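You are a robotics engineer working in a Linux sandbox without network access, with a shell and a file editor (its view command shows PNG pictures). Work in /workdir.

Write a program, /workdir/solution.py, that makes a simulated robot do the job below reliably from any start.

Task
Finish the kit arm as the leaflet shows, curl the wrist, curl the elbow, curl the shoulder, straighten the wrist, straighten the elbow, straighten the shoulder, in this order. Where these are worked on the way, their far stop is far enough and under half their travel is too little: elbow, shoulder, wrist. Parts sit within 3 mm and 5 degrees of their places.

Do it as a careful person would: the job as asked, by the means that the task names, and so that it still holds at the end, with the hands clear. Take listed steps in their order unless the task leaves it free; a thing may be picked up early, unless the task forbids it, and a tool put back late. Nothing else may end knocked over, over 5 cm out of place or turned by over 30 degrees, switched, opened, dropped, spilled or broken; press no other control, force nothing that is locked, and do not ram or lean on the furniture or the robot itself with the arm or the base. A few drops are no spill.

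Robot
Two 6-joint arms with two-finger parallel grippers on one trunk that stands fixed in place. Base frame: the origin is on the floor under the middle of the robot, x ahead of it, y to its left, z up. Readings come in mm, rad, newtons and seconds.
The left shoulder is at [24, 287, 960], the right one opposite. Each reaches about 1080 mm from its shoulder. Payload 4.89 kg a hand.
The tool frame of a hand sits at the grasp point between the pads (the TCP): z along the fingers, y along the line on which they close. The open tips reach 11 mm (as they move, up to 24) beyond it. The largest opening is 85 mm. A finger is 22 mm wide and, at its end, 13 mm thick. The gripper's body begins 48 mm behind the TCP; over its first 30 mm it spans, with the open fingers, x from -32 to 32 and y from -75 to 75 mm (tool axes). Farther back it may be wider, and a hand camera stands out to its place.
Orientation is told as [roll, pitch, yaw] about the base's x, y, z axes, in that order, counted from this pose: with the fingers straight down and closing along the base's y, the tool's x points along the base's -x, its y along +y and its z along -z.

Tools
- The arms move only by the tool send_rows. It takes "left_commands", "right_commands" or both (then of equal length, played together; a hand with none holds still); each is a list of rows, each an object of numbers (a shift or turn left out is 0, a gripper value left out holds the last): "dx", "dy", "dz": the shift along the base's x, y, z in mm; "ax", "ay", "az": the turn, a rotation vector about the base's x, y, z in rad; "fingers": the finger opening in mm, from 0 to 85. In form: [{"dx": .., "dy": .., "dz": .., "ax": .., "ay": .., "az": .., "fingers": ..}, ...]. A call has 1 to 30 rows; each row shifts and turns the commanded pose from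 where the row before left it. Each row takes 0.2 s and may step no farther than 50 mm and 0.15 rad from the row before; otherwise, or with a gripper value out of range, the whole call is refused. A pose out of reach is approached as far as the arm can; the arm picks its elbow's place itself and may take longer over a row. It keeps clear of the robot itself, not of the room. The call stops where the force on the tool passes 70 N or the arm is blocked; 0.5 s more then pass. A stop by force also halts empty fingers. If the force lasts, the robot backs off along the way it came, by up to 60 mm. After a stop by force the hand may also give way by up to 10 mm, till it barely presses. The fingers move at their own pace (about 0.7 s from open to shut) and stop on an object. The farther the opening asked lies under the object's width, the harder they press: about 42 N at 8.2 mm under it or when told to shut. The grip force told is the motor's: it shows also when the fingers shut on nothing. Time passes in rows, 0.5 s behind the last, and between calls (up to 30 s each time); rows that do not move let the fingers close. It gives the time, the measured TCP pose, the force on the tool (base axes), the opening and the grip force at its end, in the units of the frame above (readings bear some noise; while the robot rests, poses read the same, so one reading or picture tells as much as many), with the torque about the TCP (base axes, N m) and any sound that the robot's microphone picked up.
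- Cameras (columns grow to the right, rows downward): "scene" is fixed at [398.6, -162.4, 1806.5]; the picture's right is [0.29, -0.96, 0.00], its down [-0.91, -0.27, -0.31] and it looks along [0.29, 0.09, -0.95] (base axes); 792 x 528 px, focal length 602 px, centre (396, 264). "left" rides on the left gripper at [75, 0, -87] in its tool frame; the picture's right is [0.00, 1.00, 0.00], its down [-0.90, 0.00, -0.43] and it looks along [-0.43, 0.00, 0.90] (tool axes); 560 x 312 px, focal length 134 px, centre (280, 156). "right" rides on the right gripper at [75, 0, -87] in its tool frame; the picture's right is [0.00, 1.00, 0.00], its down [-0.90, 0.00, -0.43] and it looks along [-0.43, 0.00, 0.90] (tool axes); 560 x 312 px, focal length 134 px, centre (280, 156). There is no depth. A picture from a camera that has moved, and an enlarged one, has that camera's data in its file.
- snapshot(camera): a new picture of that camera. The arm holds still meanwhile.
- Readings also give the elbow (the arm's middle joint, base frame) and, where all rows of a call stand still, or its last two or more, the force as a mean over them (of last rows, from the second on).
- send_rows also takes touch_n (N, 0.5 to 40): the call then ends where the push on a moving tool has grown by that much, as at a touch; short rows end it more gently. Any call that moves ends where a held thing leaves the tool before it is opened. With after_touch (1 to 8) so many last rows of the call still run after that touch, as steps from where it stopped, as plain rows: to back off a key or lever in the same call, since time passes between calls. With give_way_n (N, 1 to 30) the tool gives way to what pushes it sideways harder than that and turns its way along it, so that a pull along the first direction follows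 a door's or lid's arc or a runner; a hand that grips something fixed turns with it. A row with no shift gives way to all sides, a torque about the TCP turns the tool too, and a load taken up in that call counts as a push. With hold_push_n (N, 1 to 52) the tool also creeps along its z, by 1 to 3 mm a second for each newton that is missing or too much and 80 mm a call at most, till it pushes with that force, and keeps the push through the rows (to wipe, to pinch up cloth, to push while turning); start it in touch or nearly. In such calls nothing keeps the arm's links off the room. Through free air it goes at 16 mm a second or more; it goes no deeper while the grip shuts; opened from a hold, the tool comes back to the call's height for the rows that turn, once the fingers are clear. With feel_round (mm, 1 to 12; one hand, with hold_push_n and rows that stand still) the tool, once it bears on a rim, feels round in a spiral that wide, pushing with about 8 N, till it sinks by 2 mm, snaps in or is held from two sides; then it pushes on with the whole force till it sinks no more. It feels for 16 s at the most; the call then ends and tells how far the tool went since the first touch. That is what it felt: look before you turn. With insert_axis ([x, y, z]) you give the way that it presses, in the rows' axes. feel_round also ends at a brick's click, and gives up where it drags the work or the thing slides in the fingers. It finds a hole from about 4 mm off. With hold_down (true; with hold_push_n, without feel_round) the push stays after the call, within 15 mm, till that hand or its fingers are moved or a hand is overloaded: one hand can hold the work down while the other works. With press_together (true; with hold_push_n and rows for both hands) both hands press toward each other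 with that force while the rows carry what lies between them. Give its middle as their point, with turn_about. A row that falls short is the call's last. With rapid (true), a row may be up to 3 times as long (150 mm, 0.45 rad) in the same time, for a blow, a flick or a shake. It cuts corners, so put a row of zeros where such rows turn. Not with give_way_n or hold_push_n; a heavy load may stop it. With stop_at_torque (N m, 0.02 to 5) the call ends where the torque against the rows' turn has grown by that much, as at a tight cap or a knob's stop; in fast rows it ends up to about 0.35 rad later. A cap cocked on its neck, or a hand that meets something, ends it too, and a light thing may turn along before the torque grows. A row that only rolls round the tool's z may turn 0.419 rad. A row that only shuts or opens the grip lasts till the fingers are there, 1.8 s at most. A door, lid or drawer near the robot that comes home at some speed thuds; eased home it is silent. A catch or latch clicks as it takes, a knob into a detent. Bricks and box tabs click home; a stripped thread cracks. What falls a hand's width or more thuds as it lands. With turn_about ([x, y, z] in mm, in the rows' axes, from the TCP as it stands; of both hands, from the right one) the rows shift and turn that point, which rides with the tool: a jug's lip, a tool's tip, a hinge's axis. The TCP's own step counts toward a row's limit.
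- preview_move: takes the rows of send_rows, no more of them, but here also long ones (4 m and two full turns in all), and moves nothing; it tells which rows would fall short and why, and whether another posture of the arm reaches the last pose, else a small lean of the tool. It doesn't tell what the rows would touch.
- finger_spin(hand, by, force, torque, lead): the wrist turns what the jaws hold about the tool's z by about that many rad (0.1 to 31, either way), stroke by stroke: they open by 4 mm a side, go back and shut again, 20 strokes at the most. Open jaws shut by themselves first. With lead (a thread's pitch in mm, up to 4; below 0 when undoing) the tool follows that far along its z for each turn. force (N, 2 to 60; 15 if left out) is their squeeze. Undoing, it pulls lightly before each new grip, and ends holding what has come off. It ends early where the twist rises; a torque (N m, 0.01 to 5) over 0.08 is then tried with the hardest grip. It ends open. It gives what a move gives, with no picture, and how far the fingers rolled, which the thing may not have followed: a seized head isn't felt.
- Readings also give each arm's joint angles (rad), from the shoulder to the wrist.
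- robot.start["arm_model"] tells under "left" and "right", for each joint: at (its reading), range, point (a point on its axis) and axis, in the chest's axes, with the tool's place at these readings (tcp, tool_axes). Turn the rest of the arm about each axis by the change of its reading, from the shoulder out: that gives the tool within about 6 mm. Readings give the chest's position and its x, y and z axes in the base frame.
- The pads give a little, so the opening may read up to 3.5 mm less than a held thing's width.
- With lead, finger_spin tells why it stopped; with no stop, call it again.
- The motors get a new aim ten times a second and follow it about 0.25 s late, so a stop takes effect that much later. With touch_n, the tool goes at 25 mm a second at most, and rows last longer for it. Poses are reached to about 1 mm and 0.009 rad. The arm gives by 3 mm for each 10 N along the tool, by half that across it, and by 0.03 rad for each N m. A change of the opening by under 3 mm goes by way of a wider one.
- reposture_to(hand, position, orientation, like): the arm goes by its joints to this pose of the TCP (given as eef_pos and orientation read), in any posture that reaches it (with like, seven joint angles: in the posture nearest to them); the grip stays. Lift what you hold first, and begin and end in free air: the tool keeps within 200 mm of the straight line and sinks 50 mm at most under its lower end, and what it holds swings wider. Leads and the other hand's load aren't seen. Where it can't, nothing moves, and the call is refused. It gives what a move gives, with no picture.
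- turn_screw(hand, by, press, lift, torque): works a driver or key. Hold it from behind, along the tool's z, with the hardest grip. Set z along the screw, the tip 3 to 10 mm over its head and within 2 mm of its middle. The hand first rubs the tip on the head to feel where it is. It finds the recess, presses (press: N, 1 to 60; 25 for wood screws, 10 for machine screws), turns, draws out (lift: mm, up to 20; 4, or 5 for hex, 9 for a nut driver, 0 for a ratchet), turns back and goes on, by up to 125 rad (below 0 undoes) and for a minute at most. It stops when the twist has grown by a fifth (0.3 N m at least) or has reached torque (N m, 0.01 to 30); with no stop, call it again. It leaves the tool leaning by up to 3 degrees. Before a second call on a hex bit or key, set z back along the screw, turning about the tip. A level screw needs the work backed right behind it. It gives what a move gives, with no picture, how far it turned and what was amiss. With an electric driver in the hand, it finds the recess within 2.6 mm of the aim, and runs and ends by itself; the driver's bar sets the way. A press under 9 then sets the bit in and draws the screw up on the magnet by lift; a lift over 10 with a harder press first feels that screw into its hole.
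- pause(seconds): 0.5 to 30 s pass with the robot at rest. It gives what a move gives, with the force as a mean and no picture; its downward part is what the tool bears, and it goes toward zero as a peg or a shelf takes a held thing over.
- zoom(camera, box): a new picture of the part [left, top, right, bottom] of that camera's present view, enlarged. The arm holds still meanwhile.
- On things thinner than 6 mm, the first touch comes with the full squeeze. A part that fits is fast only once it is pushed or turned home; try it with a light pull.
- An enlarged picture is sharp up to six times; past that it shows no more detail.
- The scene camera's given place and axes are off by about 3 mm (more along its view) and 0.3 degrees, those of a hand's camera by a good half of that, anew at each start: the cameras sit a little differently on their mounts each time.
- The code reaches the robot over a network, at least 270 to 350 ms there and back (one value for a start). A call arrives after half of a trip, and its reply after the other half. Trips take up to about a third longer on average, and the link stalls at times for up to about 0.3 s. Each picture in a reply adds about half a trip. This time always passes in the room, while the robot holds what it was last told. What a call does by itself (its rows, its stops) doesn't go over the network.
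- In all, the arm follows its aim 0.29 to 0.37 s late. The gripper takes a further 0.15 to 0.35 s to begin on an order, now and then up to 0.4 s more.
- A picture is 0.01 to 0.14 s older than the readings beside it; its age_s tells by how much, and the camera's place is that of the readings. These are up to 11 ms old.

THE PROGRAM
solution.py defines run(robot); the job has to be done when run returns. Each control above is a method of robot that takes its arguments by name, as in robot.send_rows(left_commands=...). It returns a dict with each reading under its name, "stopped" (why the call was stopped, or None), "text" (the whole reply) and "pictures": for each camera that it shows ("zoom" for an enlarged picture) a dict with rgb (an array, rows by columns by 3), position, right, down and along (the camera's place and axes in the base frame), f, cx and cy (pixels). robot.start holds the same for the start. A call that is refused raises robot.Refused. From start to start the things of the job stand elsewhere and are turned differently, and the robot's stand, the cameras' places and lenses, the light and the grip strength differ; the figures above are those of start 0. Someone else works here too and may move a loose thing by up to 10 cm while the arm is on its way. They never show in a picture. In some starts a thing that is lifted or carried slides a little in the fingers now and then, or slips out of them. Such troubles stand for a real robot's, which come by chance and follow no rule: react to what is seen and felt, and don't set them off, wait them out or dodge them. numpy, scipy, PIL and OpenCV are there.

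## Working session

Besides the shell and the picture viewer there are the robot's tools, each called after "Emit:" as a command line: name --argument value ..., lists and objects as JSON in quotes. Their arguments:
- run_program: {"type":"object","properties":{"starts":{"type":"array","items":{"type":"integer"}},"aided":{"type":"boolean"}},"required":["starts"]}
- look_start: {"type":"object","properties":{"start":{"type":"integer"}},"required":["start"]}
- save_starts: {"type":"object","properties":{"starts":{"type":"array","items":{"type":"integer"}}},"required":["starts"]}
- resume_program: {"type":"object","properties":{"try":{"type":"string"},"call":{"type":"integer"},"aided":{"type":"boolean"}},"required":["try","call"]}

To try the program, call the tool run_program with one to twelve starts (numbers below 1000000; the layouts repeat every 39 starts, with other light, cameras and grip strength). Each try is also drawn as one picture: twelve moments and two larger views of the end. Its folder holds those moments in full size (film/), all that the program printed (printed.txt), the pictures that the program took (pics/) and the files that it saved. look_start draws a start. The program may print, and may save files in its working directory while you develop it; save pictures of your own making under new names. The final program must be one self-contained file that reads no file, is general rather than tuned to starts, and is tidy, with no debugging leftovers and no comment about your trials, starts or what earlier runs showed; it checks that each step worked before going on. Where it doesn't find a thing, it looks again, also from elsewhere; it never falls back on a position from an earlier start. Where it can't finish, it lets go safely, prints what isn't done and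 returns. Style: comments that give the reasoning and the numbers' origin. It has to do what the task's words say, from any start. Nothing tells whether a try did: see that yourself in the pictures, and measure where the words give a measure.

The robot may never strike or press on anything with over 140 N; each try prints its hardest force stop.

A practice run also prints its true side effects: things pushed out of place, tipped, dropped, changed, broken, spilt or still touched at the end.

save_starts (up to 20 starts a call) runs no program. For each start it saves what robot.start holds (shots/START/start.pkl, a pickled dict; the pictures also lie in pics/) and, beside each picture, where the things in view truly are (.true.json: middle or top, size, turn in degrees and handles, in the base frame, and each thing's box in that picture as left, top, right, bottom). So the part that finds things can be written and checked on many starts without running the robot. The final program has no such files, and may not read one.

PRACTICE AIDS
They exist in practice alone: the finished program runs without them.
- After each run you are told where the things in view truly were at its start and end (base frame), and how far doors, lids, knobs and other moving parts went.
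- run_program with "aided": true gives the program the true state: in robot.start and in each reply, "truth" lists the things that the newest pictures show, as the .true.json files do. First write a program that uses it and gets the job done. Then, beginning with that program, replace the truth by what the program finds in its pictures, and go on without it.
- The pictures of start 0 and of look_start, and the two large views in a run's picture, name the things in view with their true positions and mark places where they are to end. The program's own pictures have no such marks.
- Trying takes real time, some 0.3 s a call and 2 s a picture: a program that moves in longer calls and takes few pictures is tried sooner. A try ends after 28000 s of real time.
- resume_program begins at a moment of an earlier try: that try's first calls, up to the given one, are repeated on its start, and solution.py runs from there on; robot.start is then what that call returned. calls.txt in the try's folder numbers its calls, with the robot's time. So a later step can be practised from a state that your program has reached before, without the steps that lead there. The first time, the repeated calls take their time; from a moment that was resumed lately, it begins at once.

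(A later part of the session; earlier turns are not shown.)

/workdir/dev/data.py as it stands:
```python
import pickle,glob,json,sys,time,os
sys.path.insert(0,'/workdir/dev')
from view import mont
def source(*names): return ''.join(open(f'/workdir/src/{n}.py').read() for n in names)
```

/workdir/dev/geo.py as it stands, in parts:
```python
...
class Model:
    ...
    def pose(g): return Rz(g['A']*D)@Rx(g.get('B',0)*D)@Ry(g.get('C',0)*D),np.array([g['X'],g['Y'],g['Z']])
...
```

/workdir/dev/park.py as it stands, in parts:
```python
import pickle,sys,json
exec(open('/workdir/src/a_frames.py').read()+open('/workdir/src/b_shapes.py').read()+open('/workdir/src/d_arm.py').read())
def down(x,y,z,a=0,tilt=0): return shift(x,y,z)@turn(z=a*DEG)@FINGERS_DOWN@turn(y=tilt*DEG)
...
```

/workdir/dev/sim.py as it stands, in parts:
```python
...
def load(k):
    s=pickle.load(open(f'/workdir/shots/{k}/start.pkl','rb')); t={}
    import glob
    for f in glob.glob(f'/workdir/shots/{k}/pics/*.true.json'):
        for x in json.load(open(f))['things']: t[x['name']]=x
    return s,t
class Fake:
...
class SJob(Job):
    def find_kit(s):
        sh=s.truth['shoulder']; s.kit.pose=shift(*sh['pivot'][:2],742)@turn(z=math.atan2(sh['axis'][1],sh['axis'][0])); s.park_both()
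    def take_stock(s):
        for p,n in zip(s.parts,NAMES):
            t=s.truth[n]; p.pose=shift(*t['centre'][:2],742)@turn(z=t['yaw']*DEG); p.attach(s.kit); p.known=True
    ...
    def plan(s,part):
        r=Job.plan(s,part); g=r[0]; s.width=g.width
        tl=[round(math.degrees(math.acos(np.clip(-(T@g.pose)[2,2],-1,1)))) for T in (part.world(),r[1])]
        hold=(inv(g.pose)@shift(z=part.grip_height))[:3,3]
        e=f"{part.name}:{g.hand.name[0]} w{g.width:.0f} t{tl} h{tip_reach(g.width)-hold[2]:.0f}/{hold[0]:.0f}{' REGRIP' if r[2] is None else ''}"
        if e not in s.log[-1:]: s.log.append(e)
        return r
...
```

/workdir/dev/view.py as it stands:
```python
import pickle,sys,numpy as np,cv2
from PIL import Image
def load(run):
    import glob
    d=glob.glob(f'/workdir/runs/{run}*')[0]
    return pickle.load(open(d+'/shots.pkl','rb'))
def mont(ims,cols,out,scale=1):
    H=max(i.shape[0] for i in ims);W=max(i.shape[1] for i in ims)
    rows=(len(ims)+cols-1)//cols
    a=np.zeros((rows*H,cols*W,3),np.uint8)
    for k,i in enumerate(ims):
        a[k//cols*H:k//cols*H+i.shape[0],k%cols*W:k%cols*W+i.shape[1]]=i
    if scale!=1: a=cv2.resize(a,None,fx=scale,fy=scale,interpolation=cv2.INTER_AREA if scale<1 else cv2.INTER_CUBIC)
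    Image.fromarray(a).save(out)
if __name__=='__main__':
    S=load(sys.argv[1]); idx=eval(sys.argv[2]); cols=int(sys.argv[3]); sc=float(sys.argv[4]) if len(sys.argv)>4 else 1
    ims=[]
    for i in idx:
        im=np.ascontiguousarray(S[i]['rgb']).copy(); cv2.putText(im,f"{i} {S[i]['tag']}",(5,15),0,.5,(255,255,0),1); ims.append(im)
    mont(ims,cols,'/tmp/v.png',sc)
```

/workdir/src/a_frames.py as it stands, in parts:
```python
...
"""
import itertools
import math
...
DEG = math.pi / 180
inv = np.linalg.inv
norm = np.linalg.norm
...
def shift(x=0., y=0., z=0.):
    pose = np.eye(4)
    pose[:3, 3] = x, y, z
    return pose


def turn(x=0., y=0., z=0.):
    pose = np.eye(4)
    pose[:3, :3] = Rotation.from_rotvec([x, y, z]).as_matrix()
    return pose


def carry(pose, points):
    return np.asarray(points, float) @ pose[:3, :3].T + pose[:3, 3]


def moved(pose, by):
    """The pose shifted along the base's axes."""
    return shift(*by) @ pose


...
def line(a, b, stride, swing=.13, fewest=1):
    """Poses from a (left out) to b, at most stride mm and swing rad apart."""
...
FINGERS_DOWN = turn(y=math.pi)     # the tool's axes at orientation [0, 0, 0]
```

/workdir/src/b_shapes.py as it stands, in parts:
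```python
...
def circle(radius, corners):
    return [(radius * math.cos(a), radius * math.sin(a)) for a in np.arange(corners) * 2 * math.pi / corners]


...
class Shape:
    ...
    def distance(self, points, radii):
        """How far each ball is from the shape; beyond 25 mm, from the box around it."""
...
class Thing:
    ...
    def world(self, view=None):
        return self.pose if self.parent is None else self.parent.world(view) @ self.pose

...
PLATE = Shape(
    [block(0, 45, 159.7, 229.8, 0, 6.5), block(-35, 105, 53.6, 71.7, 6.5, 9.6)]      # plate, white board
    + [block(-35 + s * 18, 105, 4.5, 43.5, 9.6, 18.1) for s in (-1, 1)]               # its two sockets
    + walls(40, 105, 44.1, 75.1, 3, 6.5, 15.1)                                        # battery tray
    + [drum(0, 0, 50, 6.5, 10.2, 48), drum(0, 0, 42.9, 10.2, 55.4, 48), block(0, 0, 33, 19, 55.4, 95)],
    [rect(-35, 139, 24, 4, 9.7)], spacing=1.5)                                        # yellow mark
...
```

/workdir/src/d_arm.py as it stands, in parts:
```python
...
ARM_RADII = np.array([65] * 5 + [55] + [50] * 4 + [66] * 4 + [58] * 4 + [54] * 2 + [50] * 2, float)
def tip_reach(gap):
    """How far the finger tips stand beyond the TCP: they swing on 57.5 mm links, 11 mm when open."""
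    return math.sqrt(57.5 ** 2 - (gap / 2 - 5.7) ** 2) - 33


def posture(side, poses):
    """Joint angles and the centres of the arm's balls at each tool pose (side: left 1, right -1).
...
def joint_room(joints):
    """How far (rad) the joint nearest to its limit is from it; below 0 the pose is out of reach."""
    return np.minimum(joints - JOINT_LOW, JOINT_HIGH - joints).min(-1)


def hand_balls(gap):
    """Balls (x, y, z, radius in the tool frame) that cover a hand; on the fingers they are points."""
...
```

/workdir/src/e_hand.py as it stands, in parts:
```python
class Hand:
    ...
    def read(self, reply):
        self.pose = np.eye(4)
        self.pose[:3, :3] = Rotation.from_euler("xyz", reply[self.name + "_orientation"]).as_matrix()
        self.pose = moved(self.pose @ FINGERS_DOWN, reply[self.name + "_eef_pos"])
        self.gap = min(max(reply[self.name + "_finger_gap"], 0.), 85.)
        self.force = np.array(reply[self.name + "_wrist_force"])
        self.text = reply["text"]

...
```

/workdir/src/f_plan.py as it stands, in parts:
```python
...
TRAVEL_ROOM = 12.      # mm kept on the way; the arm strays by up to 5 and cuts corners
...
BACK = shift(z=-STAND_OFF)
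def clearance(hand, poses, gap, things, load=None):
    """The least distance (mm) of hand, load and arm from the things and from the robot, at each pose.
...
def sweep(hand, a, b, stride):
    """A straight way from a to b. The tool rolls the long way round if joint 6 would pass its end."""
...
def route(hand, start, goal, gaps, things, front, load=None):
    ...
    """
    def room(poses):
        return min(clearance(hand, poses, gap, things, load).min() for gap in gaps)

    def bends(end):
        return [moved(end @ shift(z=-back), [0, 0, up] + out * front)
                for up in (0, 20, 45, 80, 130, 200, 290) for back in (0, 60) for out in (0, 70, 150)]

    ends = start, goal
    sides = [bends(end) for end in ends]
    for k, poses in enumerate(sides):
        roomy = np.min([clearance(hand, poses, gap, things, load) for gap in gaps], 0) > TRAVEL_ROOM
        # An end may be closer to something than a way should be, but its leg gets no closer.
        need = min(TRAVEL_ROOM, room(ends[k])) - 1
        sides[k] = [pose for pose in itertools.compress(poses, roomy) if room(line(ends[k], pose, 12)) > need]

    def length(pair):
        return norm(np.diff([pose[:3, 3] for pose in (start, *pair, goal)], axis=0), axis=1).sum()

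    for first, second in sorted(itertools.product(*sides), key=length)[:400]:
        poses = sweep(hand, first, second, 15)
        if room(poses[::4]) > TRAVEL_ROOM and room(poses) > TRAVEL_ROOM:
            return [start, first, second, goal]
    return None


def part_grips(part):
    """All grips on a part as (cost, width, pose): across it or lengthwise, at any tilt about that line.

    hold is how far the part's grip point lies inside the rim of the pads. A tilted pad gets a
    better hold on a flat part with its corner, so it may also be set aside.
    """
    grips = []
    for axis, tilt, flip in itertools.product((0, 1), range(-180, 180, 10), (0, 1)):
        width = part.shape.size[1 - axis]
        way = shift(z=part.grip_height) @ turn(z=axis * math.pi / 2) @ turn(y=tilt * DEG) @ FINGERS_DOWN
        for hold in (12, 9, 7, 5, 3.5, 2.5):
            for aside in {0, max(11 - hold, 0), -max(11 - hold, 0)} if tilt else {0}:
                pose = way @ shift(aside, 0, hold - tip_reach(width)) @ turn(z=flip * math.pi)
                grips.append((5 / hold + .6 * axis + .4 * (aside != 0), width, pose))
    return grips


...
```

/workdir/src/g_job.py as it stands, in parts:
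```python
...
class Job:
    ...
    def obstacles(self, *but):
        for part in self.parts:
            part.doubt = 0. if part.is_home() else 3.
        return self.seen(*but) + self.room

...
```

```bash
cd /workdir; python - <<'E'
s=open('src/f_plan.py').read()
a=s.index("    def room(poses):\n        return min(clearance")
b=s.index("def part_grips")
new='''    def room(poses):
        return np.min([clearance(hand, poses, gap, things, load) for gap in gaps], 0)

    def bends(end):
        poses = [moved(end @ shift(z=-back), [0, 0, up] + out * front)
                 for up in (0, 20, 45, 80, 130, 200, 290) for back in (0, 60) for out in (0, 70, 150)]
        return list(itertools.compress(poses, room(poses) > TRAVEL_ROOM))

    ends = start, goal
    sides = [bends(end) for end in ends]
    # An end may be closer to something than a way should be, but its leg gets no closer.
    needs = room(ends).clip(None, TRAVEL_ROOM) - 1

    @functools.cache
    def leg_is_clear(side, k):
        return room(line(ends[side], sides[side][k], 12)).min() > needs[side]

    def length(pair):
        corners = np.array([start, sides[0][pair[0]], sides[1][pair[1]], goal])
        return norm(np.diff(corners[:, :3, 3], axis=0), axis=1).sum()

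    pairs = sorted(itertools.product(*(range(len(side)) for side in sides)), key=length)
    pairs = ((sides[0][a], sides[1][b]) for a, b in pairs if leg_is_clear(0, a) and leg_is_clear(1, b))
    for first, second in itertools.islice(pairs, 400):
        poses = sweep(hand, first, second, 15)
        if room(poses[::4]).min() > TRAVEL_ROOM and room(poses).min() > TRAVEL_ROOM:
            return [start, first, second, goal]
    return None


'''
s=s[:a]+new+s[b:]
open('src/f_plan.py','w').write(s)
s=open('src/a_frames.py').read()
s=s.replace("import itertools","import functools\nimport itertools")
open('src/a_frames.py','w').write(s)
E
export OMP_NUM_THREADS=1 OPENBLAS_NUM_THREADS=1; (python dev/sim.py "range(0,20,2)" > /tmp/a.txt 2>&1 &  python dev/sim.py "range(1,20,2)" > /tmp/b.txt 2>&1; wait); cat /tmp/a.txt /tmp/b.txt
```

```text
Still running in the background as job /tmp/bash_jobs.1000/0da2bb80bf55 (pid 3416).
```

```bash
cat /tmp/a.txt /tmp/b.txt
```

```text
== 0 [808.0, -50.0, 827.0] [1.0, 0.0, 0.0]
   battery:l w68 t[0, 0] h5/0; servo board:l w60 t[20, 20] h4/-7; receiver:l w16 t[0, 0] h2/-0; claw servo:l w12 t[20, 20] h5/0; claw:l w34 t[20, 20] h12/-0; wr:r w30 54; el:r w19 77; el:r w33 84; sh:r w26 27; sh:r w45 33; wr:r w22 -4; el:r w33 -4; sh:r w26 -4
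   robot 323s calls 122 cpu 53
== 2 [642.0, -6.0, 827.0] [0.71, -0.71, 0.0]
   battery:l w37 t[10, 10] h5/-0; servo board:l w46 t[0, 0] h7/0; receiver:l w16 t[0, 0] h2/0; claw servo:l w12 t[0, 0] h9/0; claw:l w19 t[0, 0] h12/0; wr:l w30 54; el:l w33 84; sh:l w45 33; wr:l w22 -4; el:l w33 -4; sh:l w26 -4
   robot 282s calls 103 cpu 51
== 4 [819.0, -112.0, 827.0] [0.71, -0.71, 0.0]
there is no way to grip the shoulder
there is no way to grip the shoulder
there is no way to grip the shoulder
there is no way to grip the shoulder
there is no way to grip the shoulder
  FAILED Trouble('the shoulder stands at 27 degrees')
   battery:l w37 t[10, 10] h12/0 REGRIP; battery:l w68 t[20, 20] h2/8; servo board:l w60 t[10, 10] h5/0; receiver:l w36 t[10, 10] h5/6; claw servo:r w12 t[0, 0] h9/0; claw:r w19 t[0, 0] h12/0; wr:l w30 54; el:l w19 77; el:r w33 84; sh:l w26 27
   robot 298s calls 115 cpu 54
== 6 [748.0, -112.0, 827.0] [0.71, -0.71, 0.0]
   battery:l w68 t[10, 10] h3/8; servo board:l w46 t[0, 0] h7/0; receiver:l w16 t[0, 0] h2/0; claw servo:r w12 t[0, 0] h9/0; claw:r w19 t[0, 0] h12/0; wr:l w30 54; el:l w19 77; el:l w33 84; sh:l w26 27; sh:l w45 33; wr:l w22 -4; el:r w33 -4; sh:r w26 -4
   robot 343s calls 123 cpu 51
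== 8 [607.0, 30.0, 827.0] [0.71, -0.71, 0.0]
   battery:l w37 t[10, 10] h5/-0; servo board:l w46 t[0, 0] h7/0; receiver:l w16 t[0, 0] h2/0; claw servo:l w12 t[0, 0] h9/0; claw:l w19 t[0, 0] h12/0; wr:l w30 54; el:l w33 84; sh:l w45 33; wr:l w22 -4; el:l w33 -4; sh:l w26 -4
   robot 276s calls 102 cpu 54
== 10 [508.0, 50.0, 827.0] [1.0, 0.0, 0.0]
there is no way to grip the wrist
there is no way to grip the wrist
there is no way to grip the wrist
there is no way to grip the wrist
there is no way to grip the wrist
there is no way to grip the wrist
  FAILED Trouble('the wrist stands at 0 degrees')
   battery:l w37 t[0, 0] h7/0; servo board:l w46 t[0, 0] h7/0; receiver:l w16 t[0, 0] h2/0; claw servo:r w12 t[0, 0] h9/0; claw:r w19 t[0, 0] h12/0
   robot 191s calls 72 cpu 41
== 12 [658.0, 0.0, 827.0] [1.0, 0.0, 0.0]
   battery:l w37 t[0, 0] h7/0; servo board:l w46 t[10, 10] h5/-0; receiver:l w36 t[10, 10] h5/-6; claw servo:r w12 t[0, 0] h9/0; claw:r w19 t[0, 0] h12/0; wr:r w30 54; el:r w19 77; el:r w33 84; sh:r w45 33; wr:r w22 -4; el:r w33 -4; sh:r w26 -4
   robot 311s calls 114 cpu 46
== 14 [642.0, 65.0, 827.0] [0.71, -0.71, 0.0]
   battery:l w37 t[10, 10] h5/-0; servo board:l w46 t[0, 0] h7/0; receiver:l w16 t[0, 0] h2/0; claw servo:l w12 t[0, 0] h9/0; claw:l w19 t[0, 0] h12/0; wr:l w30 54; el:l w33 84; sh:l w45 33; wr:l w22 -4; el:l w33 -4; sh:l w26 -4
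   robot 274s calls 102 cpu 44
== 16 [819.0, -41.0, 827.0] [0.71, -0.71, 0.0]
there is no way to grip the shoulder
there is no way to grip the shoulder
there is no way to grip the shoulder
there is no way to grip the shoulder
there is no way to grip the shoulder
  FAILED Trouble('the shoulder stands at 27 degrees')
   battery:l w68 t[10, 10] h2/0; servo board:l w46 t[0, 0] h7/0; receiver:l w16 t[0, 0] h2/0; claw servo:l w23 t[10, 10] h7/0; claw:l w34 t[20, 20] h12/0; wr:l w30 54; el:l w19 77; el:l w33 84; sh:l w26 27
   robot 264s calls 103 cpu 63
== 18 [607.0, -41.0, 827.0] [0.71, -0.71, 0.0]
   battery:l w37 t[10, 10] h5/-0; servo board:l w46 t[0, 0] h7/0; receiver:l w16 t[0, 0] h2/0; claw servo:l w12 t[0, 0] h9/0; claw:l w19 t[0, 0] h12/0; wr:l w30 54; el:l w33 84; sh:l w45 33; wr:l w22 -4; el:l w33 -4; sh:l w26 -4
   robot 269s calls 102 cpu 33
== 1 [571.0, -76.0, 827.0] [0.71, -0.71, 0.0]
   battery:l w37 t[0, 0] h5/0; servo board:l w46 t[0, 0] h4/0; receiver:l w36 t[10, 10] h5/-6; claw servo:l w12 t[0, 0] h9/0; claw:l w19 t[0, 0] h12/0; wr:l w30 54; el:l w33 84; sh:l w45 33; wr:l w22 -4; el:l w33 -4; sh:l w26 -4
   robot 273s calls 103 cpu 61
== 3 [677.0, 30.0, 827.0] [0.71, -0.71, 0.0]
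   battery:l w37 t[10, 10] h5/0; servo board:l w46 t[0, 0] h7/0; receiver:l w16 t[0, 0] h2/0; claw servo:l w12 t[0, 0] h9/0; claw:l w19 t[0, 0] h12/0; wr:l w30 54; el:l w33 84; sh:l w45 33; wr:l w22 -4; el:l w33 -4; sh:l w26 -4
   robot 277s calls 102 cpu 42
== 5 [642.0, -6.0, 827.0] [0.71, -0.71, 0.0]
   battery:l w37 t[10, 10] h5/-0; servo board:l w46 t[0, 0] h7/0; receiver:l w16 t[0, 0] h2/0; claw servo:l w12 t[0, 0] h9/0; claw:l w19 t[0, 0] h12/0; wr:l w30 54; el:l w33 84; sh:l w45 33; wr:l w22 -4; el:l w33 -4; sh:l w26 -4
   robot 297s calls 105 cpu 66
== 7 [748.0, -41.0, 827.0] [0.71, -0.71, 0.0]
   battery:l w37 t[10, 10] h5/0; servo board:l w60 t[0, 0] h5/0; receiver:l w36 t[10, 10] h5/-6; claw servo:l w12 t[0, 0] h9/0; claw:l w19 t[10, 10] h12/-0; wr:l w30 54; el:l w19 77; el:l w33 84; sh:l w26 27; sh:l w45 33; wr:l w22 -4; el:l w33 -4; sh:l w26 -4
   robot 323s calls 119 cpu 42
== 9 [558.0, 0.0, 827.0] [1.0, 0.0, 0.0]
   battery:l w37 t[0, 0] h7/0; servo board:l w60 t[30, 30] h3/-0; receiver:l w16 t[0, 0] h2/-0; claw servo:l w12 t[0, 0] h9/0; claw:l w19 t[10, 10] h12/-0; wr:r w30 54; el:r w33 84; sh:r w45 33; wr:r w22 -4; el:r w33 -4; sh:r w26 -4
   robot 298s calls 107 cpu 58
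== 11 [819.0, -41.0, 827.0] [0.71, -0.71, 0.0]
there is no clear way for the left hand
there is no clear way for the left hand
there is no clear way for the left hand
there is no clear way for the left hand
there is no clear way for the left hand
there is no clear way for the left hand
there is no clear way for the left hand
there is no clear way for the left hand
there is no clear way for the left hand
  FAILED Trouble('the battery could not be fitted')
   battery:l w68 t[10, 10] h2/0
   robot 170s calls 38 cpu 153
== 13 [748.0, -41.0, 827.0] [0.71, -0.71, 0.0]
   battery:l w37 t[10, 10] h5/0; servo board:l w46 t[0, 0] h7/0; receiver:l w16 t[0, 0] h2/0; claw servo:l w12 t[0, 0] h9/0; claw:l w19 t[10, 10] h12/-0; wr:l w30 54; el:l w19 77; el:l w33 84; sh:l w26 27; sh:l w45 33; wr:l w22 -4; el:l w33 -4; sh:l w26 -4
   robot 331s calls 121 cpu 68
== 15 [708.0, -50.0, 827.0] [1.0, 0.0, 0.0]
   battery:l w37 t[0, 0] h4/0; servo board:l w60 t[20, 20] h5/-0; receiver:r w36 t[20, 20] h5/6; claw servo:r w12 t[0, 0] h9/0; claw:r w19 t[0, 0] h12/0; wr:r w30 54; el:r w19 77; el:r w33 84; sh:r w45 33; wr:r w22 -4; el:r w33 -4; sh:r w26 -4
   robot 301s calls 113 cpu 34
== 17 [708.0, -50.0, 827.0] [1.0, 0.0, 0.0]
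   battery:l w37 t[0, 0] h7/0; servo board:l w46 t[0, 0] h7/0; receiver:r w36 t[10, 10] h5/6; claw servo:r w12 t[0, 0] h9/0; claw:r w19 t[0, 0] h12/0; wr:r w30 54; el:r w19 77; el:r w33 84; sh:r w45 33; wr:r w22 -4; el:r w33 -4; sh:r w26 -4
   robot 322s calls 114 cpu 50
== 19 [558.0, 0.0, 827.0] [1.0, 0.0, 0.0]
   battery:l w37 t[0, 0] h7/0; servo board:r w60 t[10, 10] h5/0; receiver:r w36 t[10, 10] h5/6; claw servo:r w12 t[0, 0] h9/0; claw:r w19 t[0, 0] h12/0; wr:r w30 54; el:r w33 84; sh:r w45 33; wr:r w22 -4; el:r w33 -4; sh:r w26 -4
   robot 287s calls 106 cpu 35
```

```bash
cd /workdir; cat > dev/d1.py <<'E'
exec(open('/workdir/dev/sim.py').read().split("if __name__")[0])
def setup(k,angles):
    st,t=load(k); rb=Fake(st); global JOB; JOB=j=SJob(rb); rb.job=j; j.truth=t; j.log=[]; j.width=0; j.find_kit()
    for p in j.parts: p.pose,p.parent,p.known=p.seats[0],p.host,True
    for l,a in zip(j.links,angles): l.angle=a*DEG
    return j
def why(hand,T,gap,things):
    q,arm=posture(hand.side,T); out=f'q={q[0].round(2)} room={joint_room(q)[0]:.2f}'
    b=hand_balls(gap); c=np.vstack([carry(T,b[:,:3]),arm[0,4:]]); r=np.r_[b[:,3]+3*(b[:,3]>0),ARM_RADII[4:]+8]
    for t in things:
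        d=t.shape.distance(carry(inv(t.world()),c),r)
        if d.min()<8: out+=f' {getattr(t,"name","kit" if t.shape is PLATE else "room")}:{d.min():.0f}@{d.argmin()-len(b) +4 if d.argmin()>=len(b) else b[d.argmin()].round()}'
    return out+f' total={clearance(hand,T,gap,things)[0]:.0f}'
if __name__=='__main__':
  for k,angles,li,axis in (4,(33,80,50),0,0),(10,(0,0,0),2,0):
    j=setup(k,angles); link=j.links[li]; print('==',k)
    for hand in j.hands:
      for tilt in range(-165,180,15):
        for flip in 0,math.pi:
            w=link.widths[axis]; g=shift(z=link.grip_height) @ turn(z=axis * math.pi / 2) @ turn(y=tilt * DEG) @ FINGERS_DOWN @ shift(z=10 - tip_reach(w)) @ turn(z=flip)
            T=link.world()@g
            if joint_room(posture(hand.side,T)[0])[0]>-.15 and -135<tilt<0 : print(hand.name,tilt,round(flip),why(hand,T,w+16,j.obstacles()))
E
python dev/d1.py
```

```text
== 4
left -105 0 q=[ 0.33  1.51  0.85  4.19  0.99 -0.45] room=0.29 kit:-22@[  92.    0. -102.   34.] shoulder:4@[ 10.  30. -24.  11.] servo board:7@[  92.    0. -102.   34.] room:-74@13 total=-74
left -105 3 q=[0.33 1.51 0.85 4.19 0.99 2.7 ] room=0.25 shoulder:4@[-10.  30. -24.  11.] room:-74@13 total=-74
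left -90 0 q=[ 0.38  1.32  1.14  4.03  1.16 -0.58] room=0.48 shoulder:6@[-10. -30. -24.  11.] room:-42@13 total=-42
left -90 3 q=[0.38 1.32 1.14 4.03 1.16 2.57] room=0.38 shoulder:6@[ 10.  30. -24.  11.] room:-42@13 total=-42
left -75 0 q=[ 0.43  1.17  1.29  3.81  1.37 -0.64] room=0.63 shoulder:4@[-10. -30. -24.  11.] room:2@14 total=2
left -75 3 q=[0.43 1.17 1.29 3.81 1.37 2.5 ] room=0.45 shoulder:4@[ 10.  30. -24.  11.] room:2@14 total=2
left -60 0 q=[ 0.49  1.07  1.32  3.53  1.58 -0.64] room=0.73 shoulder:5@[-10.  30. -24.  11.] elbow:2@[-10. -30. -24.  11.] total=2
left -60 3 q=[0.49 1.07 1.32 3.53 1.58 2.5 ] room=0.45 shoulder:5@[ 10.  30. -24.  11.] elbow:2@[ 10.  30. -24.  11.] total=2
left -45 0 q=[ 0.55  1.01  1.26  3.19  1.78 -0.59] room=0.79 shoulder:4@[ 10. -30. -24.  11.] elbow:-7@[-10. -30. -24.  11.] total=-7
left -45 3 q=[0.55 1.01 1.26 3.19 1.78 2.56] room=0.39 shoulder:4@[-10.  30. -24.  11.] elbow:-7@[ 10.  30. -24.  11.] total=-7
left -30 0 q=[ 0.59  1.01  1.1   2.79  1.95 -0.49] room=0.79 shoulder:1@[-10. -22. -42.  11.] elbow:-14@[ -6. -44. -32.  13.] wrist:6@[ -6. -44. -32.  13.] total=-14
left -30 3 q=[0.59 1.01 1.1  2.79 1.95 2.66] room=0.29 shoulder:1@[ 10.  22. -42.  11.] elbow:-14@[  6.  44. -32.  13.] wrist:6@[  6.  44. -32.  13.] total=-14
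left -15 0 q=[ 0.62  1.08  0.83  2.31  2.07 -0.34] room=0.58 shoulder:-1@[-10. -22. -42.  11.] elbow:-16@[ -6. -44. -32.  13.] wrist:5@[ -6. -44. -32.  13.] total=-16
left -15 3 q=[0.62 1.08 0.83 2.31 2.07 2.8 ] room=0.15 shoulder:-1@[ 10.  22. -42.  11.] elbow:-16@[  6.  44. -32.  13.] wrist:5@[  6.  44. -32.  13.] total=-16
right -90 0 q=[0.52 1.45 0.82 3.84 2.87 0.58] room=-0.07 kit:-52@11 shoulder:6@[-10. -30. -24.  11.] room:-55@10 total=-99
right -90 3 q=[ 0.52  1.45  0.82  3.84  2.87 -2.57] room=-0.07 kit:-52@11 shoulder:6@[ 10.  30. -24.  11.] room:-55@10 total=-99
right -75 0 q=[0.49 1.16 1.28 3.54 2.65 1.02] room=0.15 shoulder:4@[-10. -30. -24.  11.] room:6@14 total=4
right -75 3 q=[ 0.49  1.16  1.28  3.54  2.65 -2.12] room=0.15 shoulder:4@[ 10.  30. -24.  11.] room:6@14 total=4
right -60 0 q=[0.44 0.98 1.49 3.39 2.38 1.15] room=0.42 shoulder:5@[-10.  30. -24.  11.] elbow:2@[-10. -30. -24.  11.] total=2
right -60 3 q=[ 0.44  0.98  1.49  3.39  2.38 -2.  ] room=0.42 shoulder:5@[ 10.  30. -24.  11.] elbow:2@[ 10.  30. -24.  11.] total=2
right -45 0 q=[0.36 0.85 1.61 3.28 2.08 1.17] room=0.72 shoulder:4@[ 10. -30. -24.  11.] elbow:-7@[-10. -30. -24.  11.] total=-7
right -45 3 q=[ 0.36  0.85  1.61  3.28  2.08 -1.98] room=0.72 shoulder:4@[-10.  30. -24.  11.] elbow:-7@[ 10.  30. -24.  11.] total=-7
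right -30 0 q=[0.27 0.75 1.66 3.14 1.78 1.14] room=1.02 shoulder:1@[-10. -22. -42.  11.] elbow:-14@[ -6. -44. -32.  13.] wrist:6@[ -6. -44. -32.  13.] total=-14
right -30 3 q=[ 0.27  0.75  1.66  3.14  1.78 -2.  ] room=0.95 shoulder:1@[ 10.  22. -42.  11.] elbow:-14@[  6.  44. -32.  13.] wrist:6@[  6.  44. -32.  13.] total=-14
right -15 0 q=[0.18 0.7  1.65 2.97 1.48 1.07] room=1.05 shoulder:-1@[-10. -22. -42.  11.] elbow:-16@[ -6. -44. -32.  13.] wrist:5@[ -6. -44. -32.  13.] total=-16
right -15 3 q=[ 0.18  0.7   1.65  2.97  1.48 -2.07] room=0.88 shoulder:-1@[ 10.  22. -42.  11.] elbow:-16@[  6.  44. -32.  13.] wrist:5@[  6.  44. -32.  13.] total=-16
== 10
left -90 0 q=[0.76 0.73 2.12 4.43 2.34 0.  ] room=0.17 wrist:8@[ -6. -23.  22.   0.] total=8
left -75 0 q=[0.75 0.51 2.22 3.95 2.29 0.24] room=0.48 wrist:8@[-11. -23.  17.   0.] total=8
left -75 3 q=[ 0.75  0.51  2.22  3.95  2.29 -2.91] room=0.04 wrist:8@[11. 23. 17.  0.] total=8
left -60 0 q=[0.71 0.3  2.22 3.44 2.17 0.4 ] room=0.48 wrist:8@[-11. -23.  17.   0.] claw:8@[-11. -23.  -4.   0.] total=8
left -60 3 q=[ 0.71  0.3   2.22  3.44  2.17 -2.74] room=0.21 wrist:8@[11. 23. 17.  0.] claw:8@[11. 23. -4.  0.] total=8
left -45 0 q=[0.65 0.16 2.15 2.98 2.01 0.49] room=0.55 wrist:8@[-11. -23.  11.   0.] claw:4@[-10. -32. -24.  11.] total=4
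left -45 3 q=[ 0.65  0.16  2.15  2.98  2.01 -2.65] room=0.30 wrist:8@[11. 23. 11.  0.] claw:4@[ 10.  32. -24.  11.] total=4
left -30 0 q=[0.58 0.11 2.01 2.57 1.85 0.52] room=0.69 wrist:8@[-11. -23.  11.   0.] claw:-1@[-17.  20. -69.  21.] total=-1
left -30 3 q=[ 0.58  0.11  2.01  2.57  1.85 -2.63] room=0.32 wrist:8@[11. 23. 11.  0.] claw:-1@[ 17.  20. -69.  21.] total=-1
left -15 0 q=[0.51 0.14 1.85 2.21 1.7  0.5 ] room=0.85 claw:-9@[-17.  20. -69.  21.] total=-9
left -15 3 q=[ 0.51  0.14  1.85  2.21  1.7  -2.64] room=0.31 claw:-9@[ 17.  20. -69.  21.] total=-9
right -105 0 q=[ 0.9   1.    1.68  4.65  2.43 -0.32] room=-0.05 kit:0@11 wrist:8@[-11. -23.  11.   0.] total=-99
right -105 3 q=[0.9  1.   1.68 4.65 2.43 2.83] room=-0.05 kit:0@11 wrist:8@[11. 23. 11.  0.] total=-99
right -90 0 q=[0.92 0.82 1.85 4.24 2.49 0.  ] room=0.31 wrist:8@[ -6. -23.  22.   0.] total=4
right -75 0 q=[0.9  0.62 1.97 3.75 2.43 0.32] room=0.37 wrist:8@[-11. -23.  17.   0.] total=8
right -75 3 q=[ 0.9   0.62  1.97  3.75  2.43 -2.83] room=0.12 wrist:8@[11. 23. 17.  0.] total=8
right -60 0 q=[0.86 0.43 1.98 3.26 2.29 0.53] room=0.51 wrist:8@[-11. -23.  17.   0.] claw:8@[-11. -23.  -4.   0.] total=8
right -60 3 q=[ 0.86  0.43  1.98  3.26  2.29 -2.61] room=0.34 wrist:8@[11. 23. 17.  0.] claw:8@[11. 23. -4.  0.] total=8
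right -45 0 q=[0.8  0.32 1.92 2.84 2.1  0.63] room=0.70 wrist:8@[-11. -23.  11.   0.] claw:4@[-10. -32. -24.  11.] total=4
right -45 3 q=[ 0.8   0.32  1.92  2.84  2.1  -2.51] room=0.44 wrist:8@[11. 23. 11.  0.] claw:4@[ 10.  32. -24.  11.] total=4
right -30 0 q=[0.73 0.28 1.79 2.47 1.91 0.66] room=0.89 wrist:8@[-11. -23.  11.   0.] claw:-1@[-17.  20. -69.  21.] total=-1
right -30 3 q=[ 0.73  0.28  1.79  2.47  1.91 -2.48] room=0.47 wrist:8@[11. 23. 11.  0.] claw:-1@[ 17.  20. -69.  21.] total=-1
right -15 0 q=[0.67 0.3  1.63 2.14 1.73 0.65] room=1.07 claw:-9@[-17.  20. -69.  21.] total=-9
right -15 3 q=[ 0.67  0.3   1.63  2.14  1.73 -2.49] room=0.46 claw:-9@[ 17.  20. -69.  21.] total=-9
```

```bash
cd /workdir; cat > dev/d2.py <<'E'
exec(open('/workdir/dev/d1.py').read().split("if __name__=='__main__':\n  for k,angles")[0])
j=setup(10,(0,0,0)); link=j.links[2]; hand=j.hands[1]
for tilt in -60,-75:
  for a in 0,7,14:
    link.angle=a*DEG
    w=link.widths[0]; g=shift(z=link.grip_height) @ turn(y=tilt * DEG) @ FINGERS_DOWN @ shift(z=10 - tip_reach(w))
    for back in 0,15,35,55: print(tilt,a,back,why(hand,link.world()@g@shift(z=-back),w+16,j.obstacles()))
st,t=load(11); rb=Fake(st); JOB=j=SJob(rb); rb.job=j; j.truth=t; j.log=[]; j.width=0; j.find_kit(); j.take_stock()
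for n in NAMES: print(t[n]['centre'],t[n]['yaw'])
p=j.parts[0]; g,goal,seat=j.plan(p)
for T in p.world()@g.pose,p.world()@g.pose@BACK,moved(p.world()@g.pose,[0,0,25]),goal@g.pose,moved(goal@g.pose,[0,0,25]):
    print(T[:3,3].round(),T[:3,2].round(2),why(g.hand,T,g.opening,j.obstacles(p)))
E
python dev/d2.py
```

```text
-60 0 0 q=[0.86 0.43 1.98 3.26 2.29 0.53] room=0.51 wrist:8@[-11. -23.  17.   0.] claw:8@[-11. -23.  -4.   0.] total=8
-60 0 15 q=[0.88 0.41 2.   3.24 2.3  0.55] room=0.50 wrist:8@[ -6. -23.  22.   0.] claw:8@[-11. -23.  11.   0.] total=8
-60 0 35 q=[0.91 0.37 2.01 3.2  2.32 0.57] room=0.48 total=11
-60 0 55 q=[0.94 0.33 2.03 3.16 2.34 0.6 ] room=0.46 total=18
-60 7 0 q=[0.84 0.42 2.02 3.34 2.22 0.59] room=0.58 claw:8@[-11.  23.  -4.   0.] total=8
-60 7 15 q=[0.86 0.39 2.04 3.32 2.23 0.6 ] room=0.57 wrist:8@[ 0. 23. 22.  0.] claw:8@[-11.  23.  11.   0.] total=8
-60 7 35 q=[0.88 0.35 2.06 3.29 2.25 0.62] room=0.55 total=11
-60 7 55 q=[0.91 0.32 2.08 3.25 2.27 0.65] room=0.53 total=13
-60 14 0 q=[0.81 0.41 2.06 3.43 2.15 0.65] room=0.64 wrist:8@[-11.  23.  17.   0.] claw:8@[-11. -23.  -4.   0.] total=8
-60 14 15 q=[0.83 0.38 2.08 3.41 2.16 0.66] room=0.62 wrist:8@[-6. 23. 22.  0.] claw:8@[-11. -23.  11.   0.] total=8
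-60 14 35 q=[0.86 0.34 2.1  3.38 2.18 0.68] room=0.60 total=10
-60 14 55 q=[0.88 0.3  2.12 3.35 2.2  0.7 ] room=0.58 total=6
-75 0 0 q=[0.9  0.62 1.97 3.75 2.43 0.32] room=0.37 wrist:8@[-11. -23.  17.   0.] total=8
-75 0 15 q=[0.92 0.6  1.99 3.74 2.45 0.33] room=0.35 wrist:8@[ -6. -23.  22.   0.] total=-2
-75 0 35 q=[0.96 0.58 2.01 3.72 2.48 0.35] room=0.32 total=-21
-75 0 55 q=[0.99 0.55 2.03 3.7  2.51 0.38] room=0.29 total=-40
-75 7 0 q=[0.89 0.61 1.99 3.79 2.39 0.41] room=0.41 wrist:8@[-6. 23. 22.  0.] total=8
-75 7 15 q=[0.91 0.59 2.01 3.78 2.41 0.43] room=0.39 wrist:8@[-6. 23. 22.  0.] total=-1
-75 7 35 q=[0.94 0.57 2.03 3.76 2.44 0.45] room=0.36 total=-20
-75 7 55 q=[0.98 0.54 2.06 3.75 2.47 0.47] room=0.33 total=-39
-75 14 0 q=[0.88 0.61 2.01 3.83 2.35 0.51] room=0.45 wrist:8@[-11.  23.  17.   0.] total=8
-75 14 15 q=[0.9  0.59 2.03 3.82 2.37 0.52] room=0.43 wrist:8@[-6. 23. 22.  0.] total=0
-75 14 35 q=[0.93 0.56 2.06 3.81 2.4  0.54] room=0.40 total=-19
-75 14 55 q=[0.96 0.54 2.08 3.8  2.43 0.56] room=0.37 total=-38
[720.0, 67.0, 751.0] -67.0
[975.0, 105.0, 751.0] -5.0
[668.0, -184.0, 751.0] 12.0
[616.0, -51.0, 758.0] 151.0
[669.0, -18.0, 768.0] 176.0
[718.  66. 772.] [ 0.16  0.07 -0.98] q=[0.35 0.82 1.45 2.4  1.69 0.75] room=0.98 total=15
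[709.  62. 826.] [ 0.16  0.07 -0.98] q=[0.36 0.73 1.45 2.31 1.69 0.76] room=1.07 total=25
[718.  66. 797.] [ 0.16  0.07 -0.98] q=[0.35 0.78 1.45 2.35 1.69 0.75] room=1.02 total=25
[920.   7. 779.] [ 0.12 -0.12 -0.98] q=[ 0.29  1.37  0.32  1.84  1.49 -0.49] room=0.07 kit:4@[ 10. -49. -33.  11.] total=4
[920.   7. 804.] [ 0.12 -0.12 -0.98] q=[ 0.29  1.35  0.29  1.79  1.49 -0.49] room=0.04 total=10
```

```bash
cd /workdir; ls runs/012_start51 runs/012_start51/film runs/013_start10/film; python - <<'E'
import pickle
s=pickle.load(open('/workdir/shots/0/start.pkl','rb'))
print(s.keys()); print(s['arm_model']['left'])
E
```

```text
runs/012_start51:
calls.txt
film
film.png
ov_000.jpg
ov_001.jpg
ov_002.jpg
ov_003.jpg
ov_004.jpg
ov_005.jpg
ov_006.jpg
ov_007.jpg
ov_008.jpg
ov_009.jpg
ov_010.jpg
ov_011.jpg
ov_012.jpg
ov_013.jpg
ov_014.jpg
pics
printed.txt
solution.py
views.pkl

runs/012_start51/film:
00_0s.png
01_28s.png
02_49s.png
03_71s.png
04_94s.png
05_112s.png
06_135s.png
07_159s.png
08_178s.png
09_211s.png
10_233s.png
11_257s.png

runs/013_start10/film:
00_0s.png
01_0s.png
02_6s.png
03_6s.png
04_6s.png
05_6s.png
06_11s.png
07_11s.png
08_11s.png
09_11s.png
10_14s.png
11_14s.png
dict_keys(['stopped', 'text', 't', 'left_eef_pos', 'left_orientation', 'left_wrist_force', 'left_ft_torque', 'left_finger_gap', 'left_grip_force', 'left_joint angles', 'left_elbow', 'right_eef_pos', 'right_orientation', 'right_wrist_force', 'right_ft_torque', 'right_finger_gap', 'right_grip_force', 'right_joint angles', 'right_elbow', 'chest position', 'chest axes', 'pictures', 'arm_model'])
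{'at': [0.26424, -0.12043, 0.0, 1.4467, 1.32662, 1.57045, 0.26442], 'range': [[-2.96706, 2.96706], [-1.65806, 1.95477], [0.0, 0.0], [0.03491, 2.86234], [-1.15192, 4.76475], [-2.96706, 2.96706], [-3.05433, 3.05433]], 'point': [[60.0, 420.0, 0.0], [24.0, 286.8, 0.0], [24.0, 286.8, 0.0], [8.9, 426.6, 421.9], [376.0, 327.2, 516.8], [342.9, 204.6, 516.8], [439.4, 178.5, 416.8]], 'axis': [[0.0, 0.0, -1.0], [0.2612, 0.9653, 0.0], [0.0, 0.0, 0.0], [0.2612, 0.9653, 0.0], [-0.2612, -0.9653, 0.0], [0.9653, -0.2612, 0.0003], [-0.0002, 0.0004, 1.0]], 'slides': [False, False, False, False, False, False, False], 'tcp': [439.5, 178.4, 274.8], 'tool_axes': [[-1.0, -0.0002, -0.0002], [-0.0002, 1.0, -0.0004], [0.0002, -0.0004, -1.0]]}
```

View /workdir/runs/013_start10/film.png

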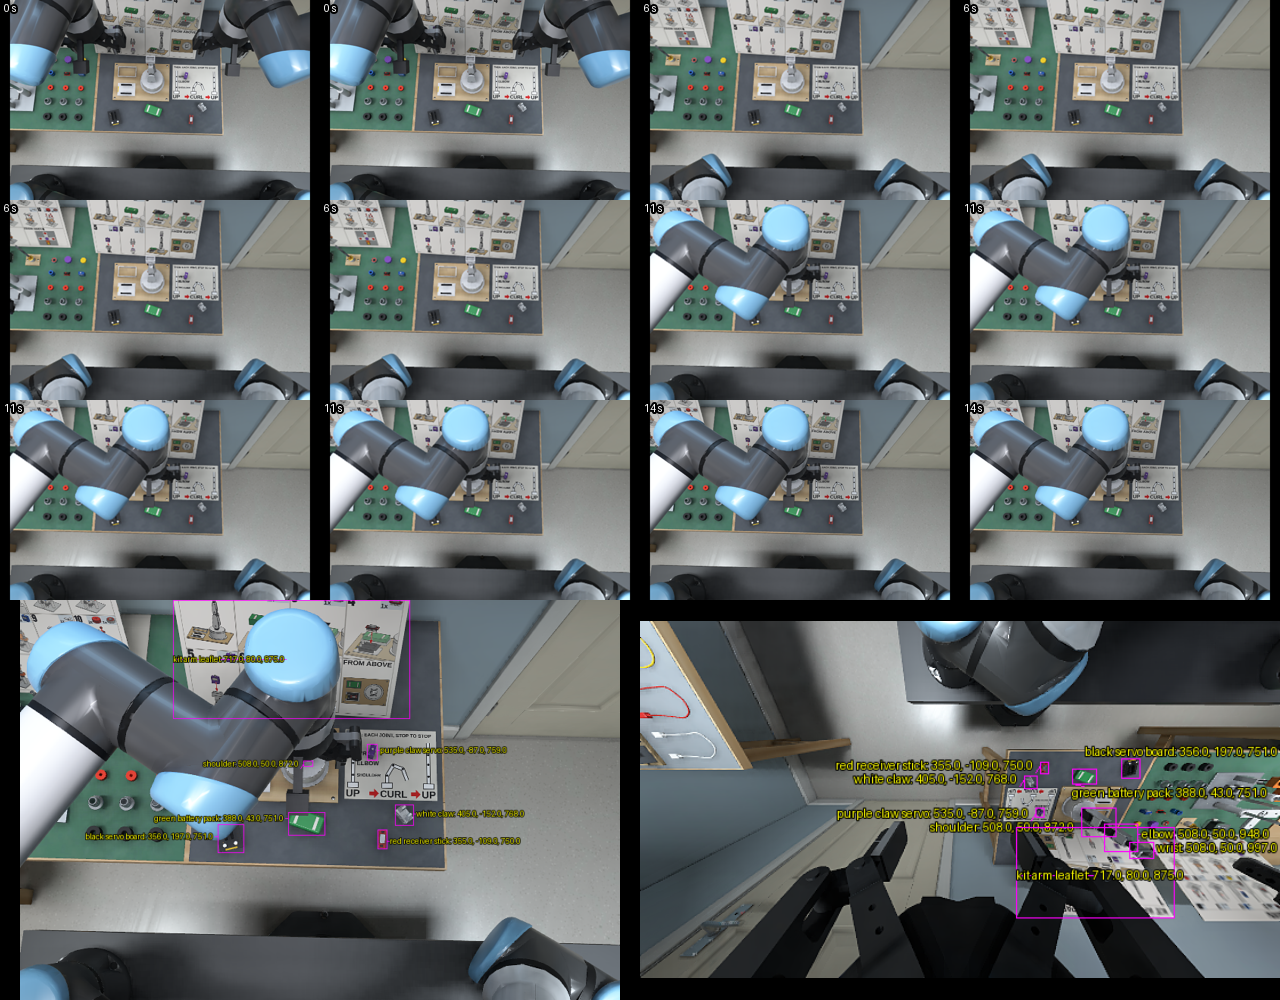

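```bash
cd /workdir; cat > dev/d3.py <<'E'
exec(open('/workdir/dev/sim.py').read().split("if __name__")[0])
from view import mont
ims=[]
def proj(p,P):
    R=np.array([p['right'],p['down'],p['along']]); l=(np.array(P)-p['position'])@R.T
    return np.c_[p['cx']+p['f']*l[:,0]/l[:,2],p['cy']+p['f']*l[:,1]/l[:,2]],l[:,2]
for k,c in (10,'scene'),(9,'scene'),(19,'scene'),(15,'scene'),(10,'left'),(10,'right'):
    st,t=load(k); p=st['pictures'][c]; im=np.ascontiguousarray((255*(p['rgb']/255)**.6).astype(np.uint8))
    for (x,z),col in ((150,990),(255,0,0)),((150,800),(0,255,0)),((180,800),(0,0,255)),((120,800),(255,255,0)):
        q,d=proj(p,[(x,y,z) for y in range(-550,551,25)])
        for a,dd in zip(q,d):
            if dd>10: cv2.circle(im,tuple(a.astype(int)),1,col,-1)
    ims.append(cv2.resize(im,(792,int(792*im.shape[0]/im.shape[1]))))
mont(ims,2,'/tmp/v.png')
E
python dev/d3.py
```

```text
(no output)
```

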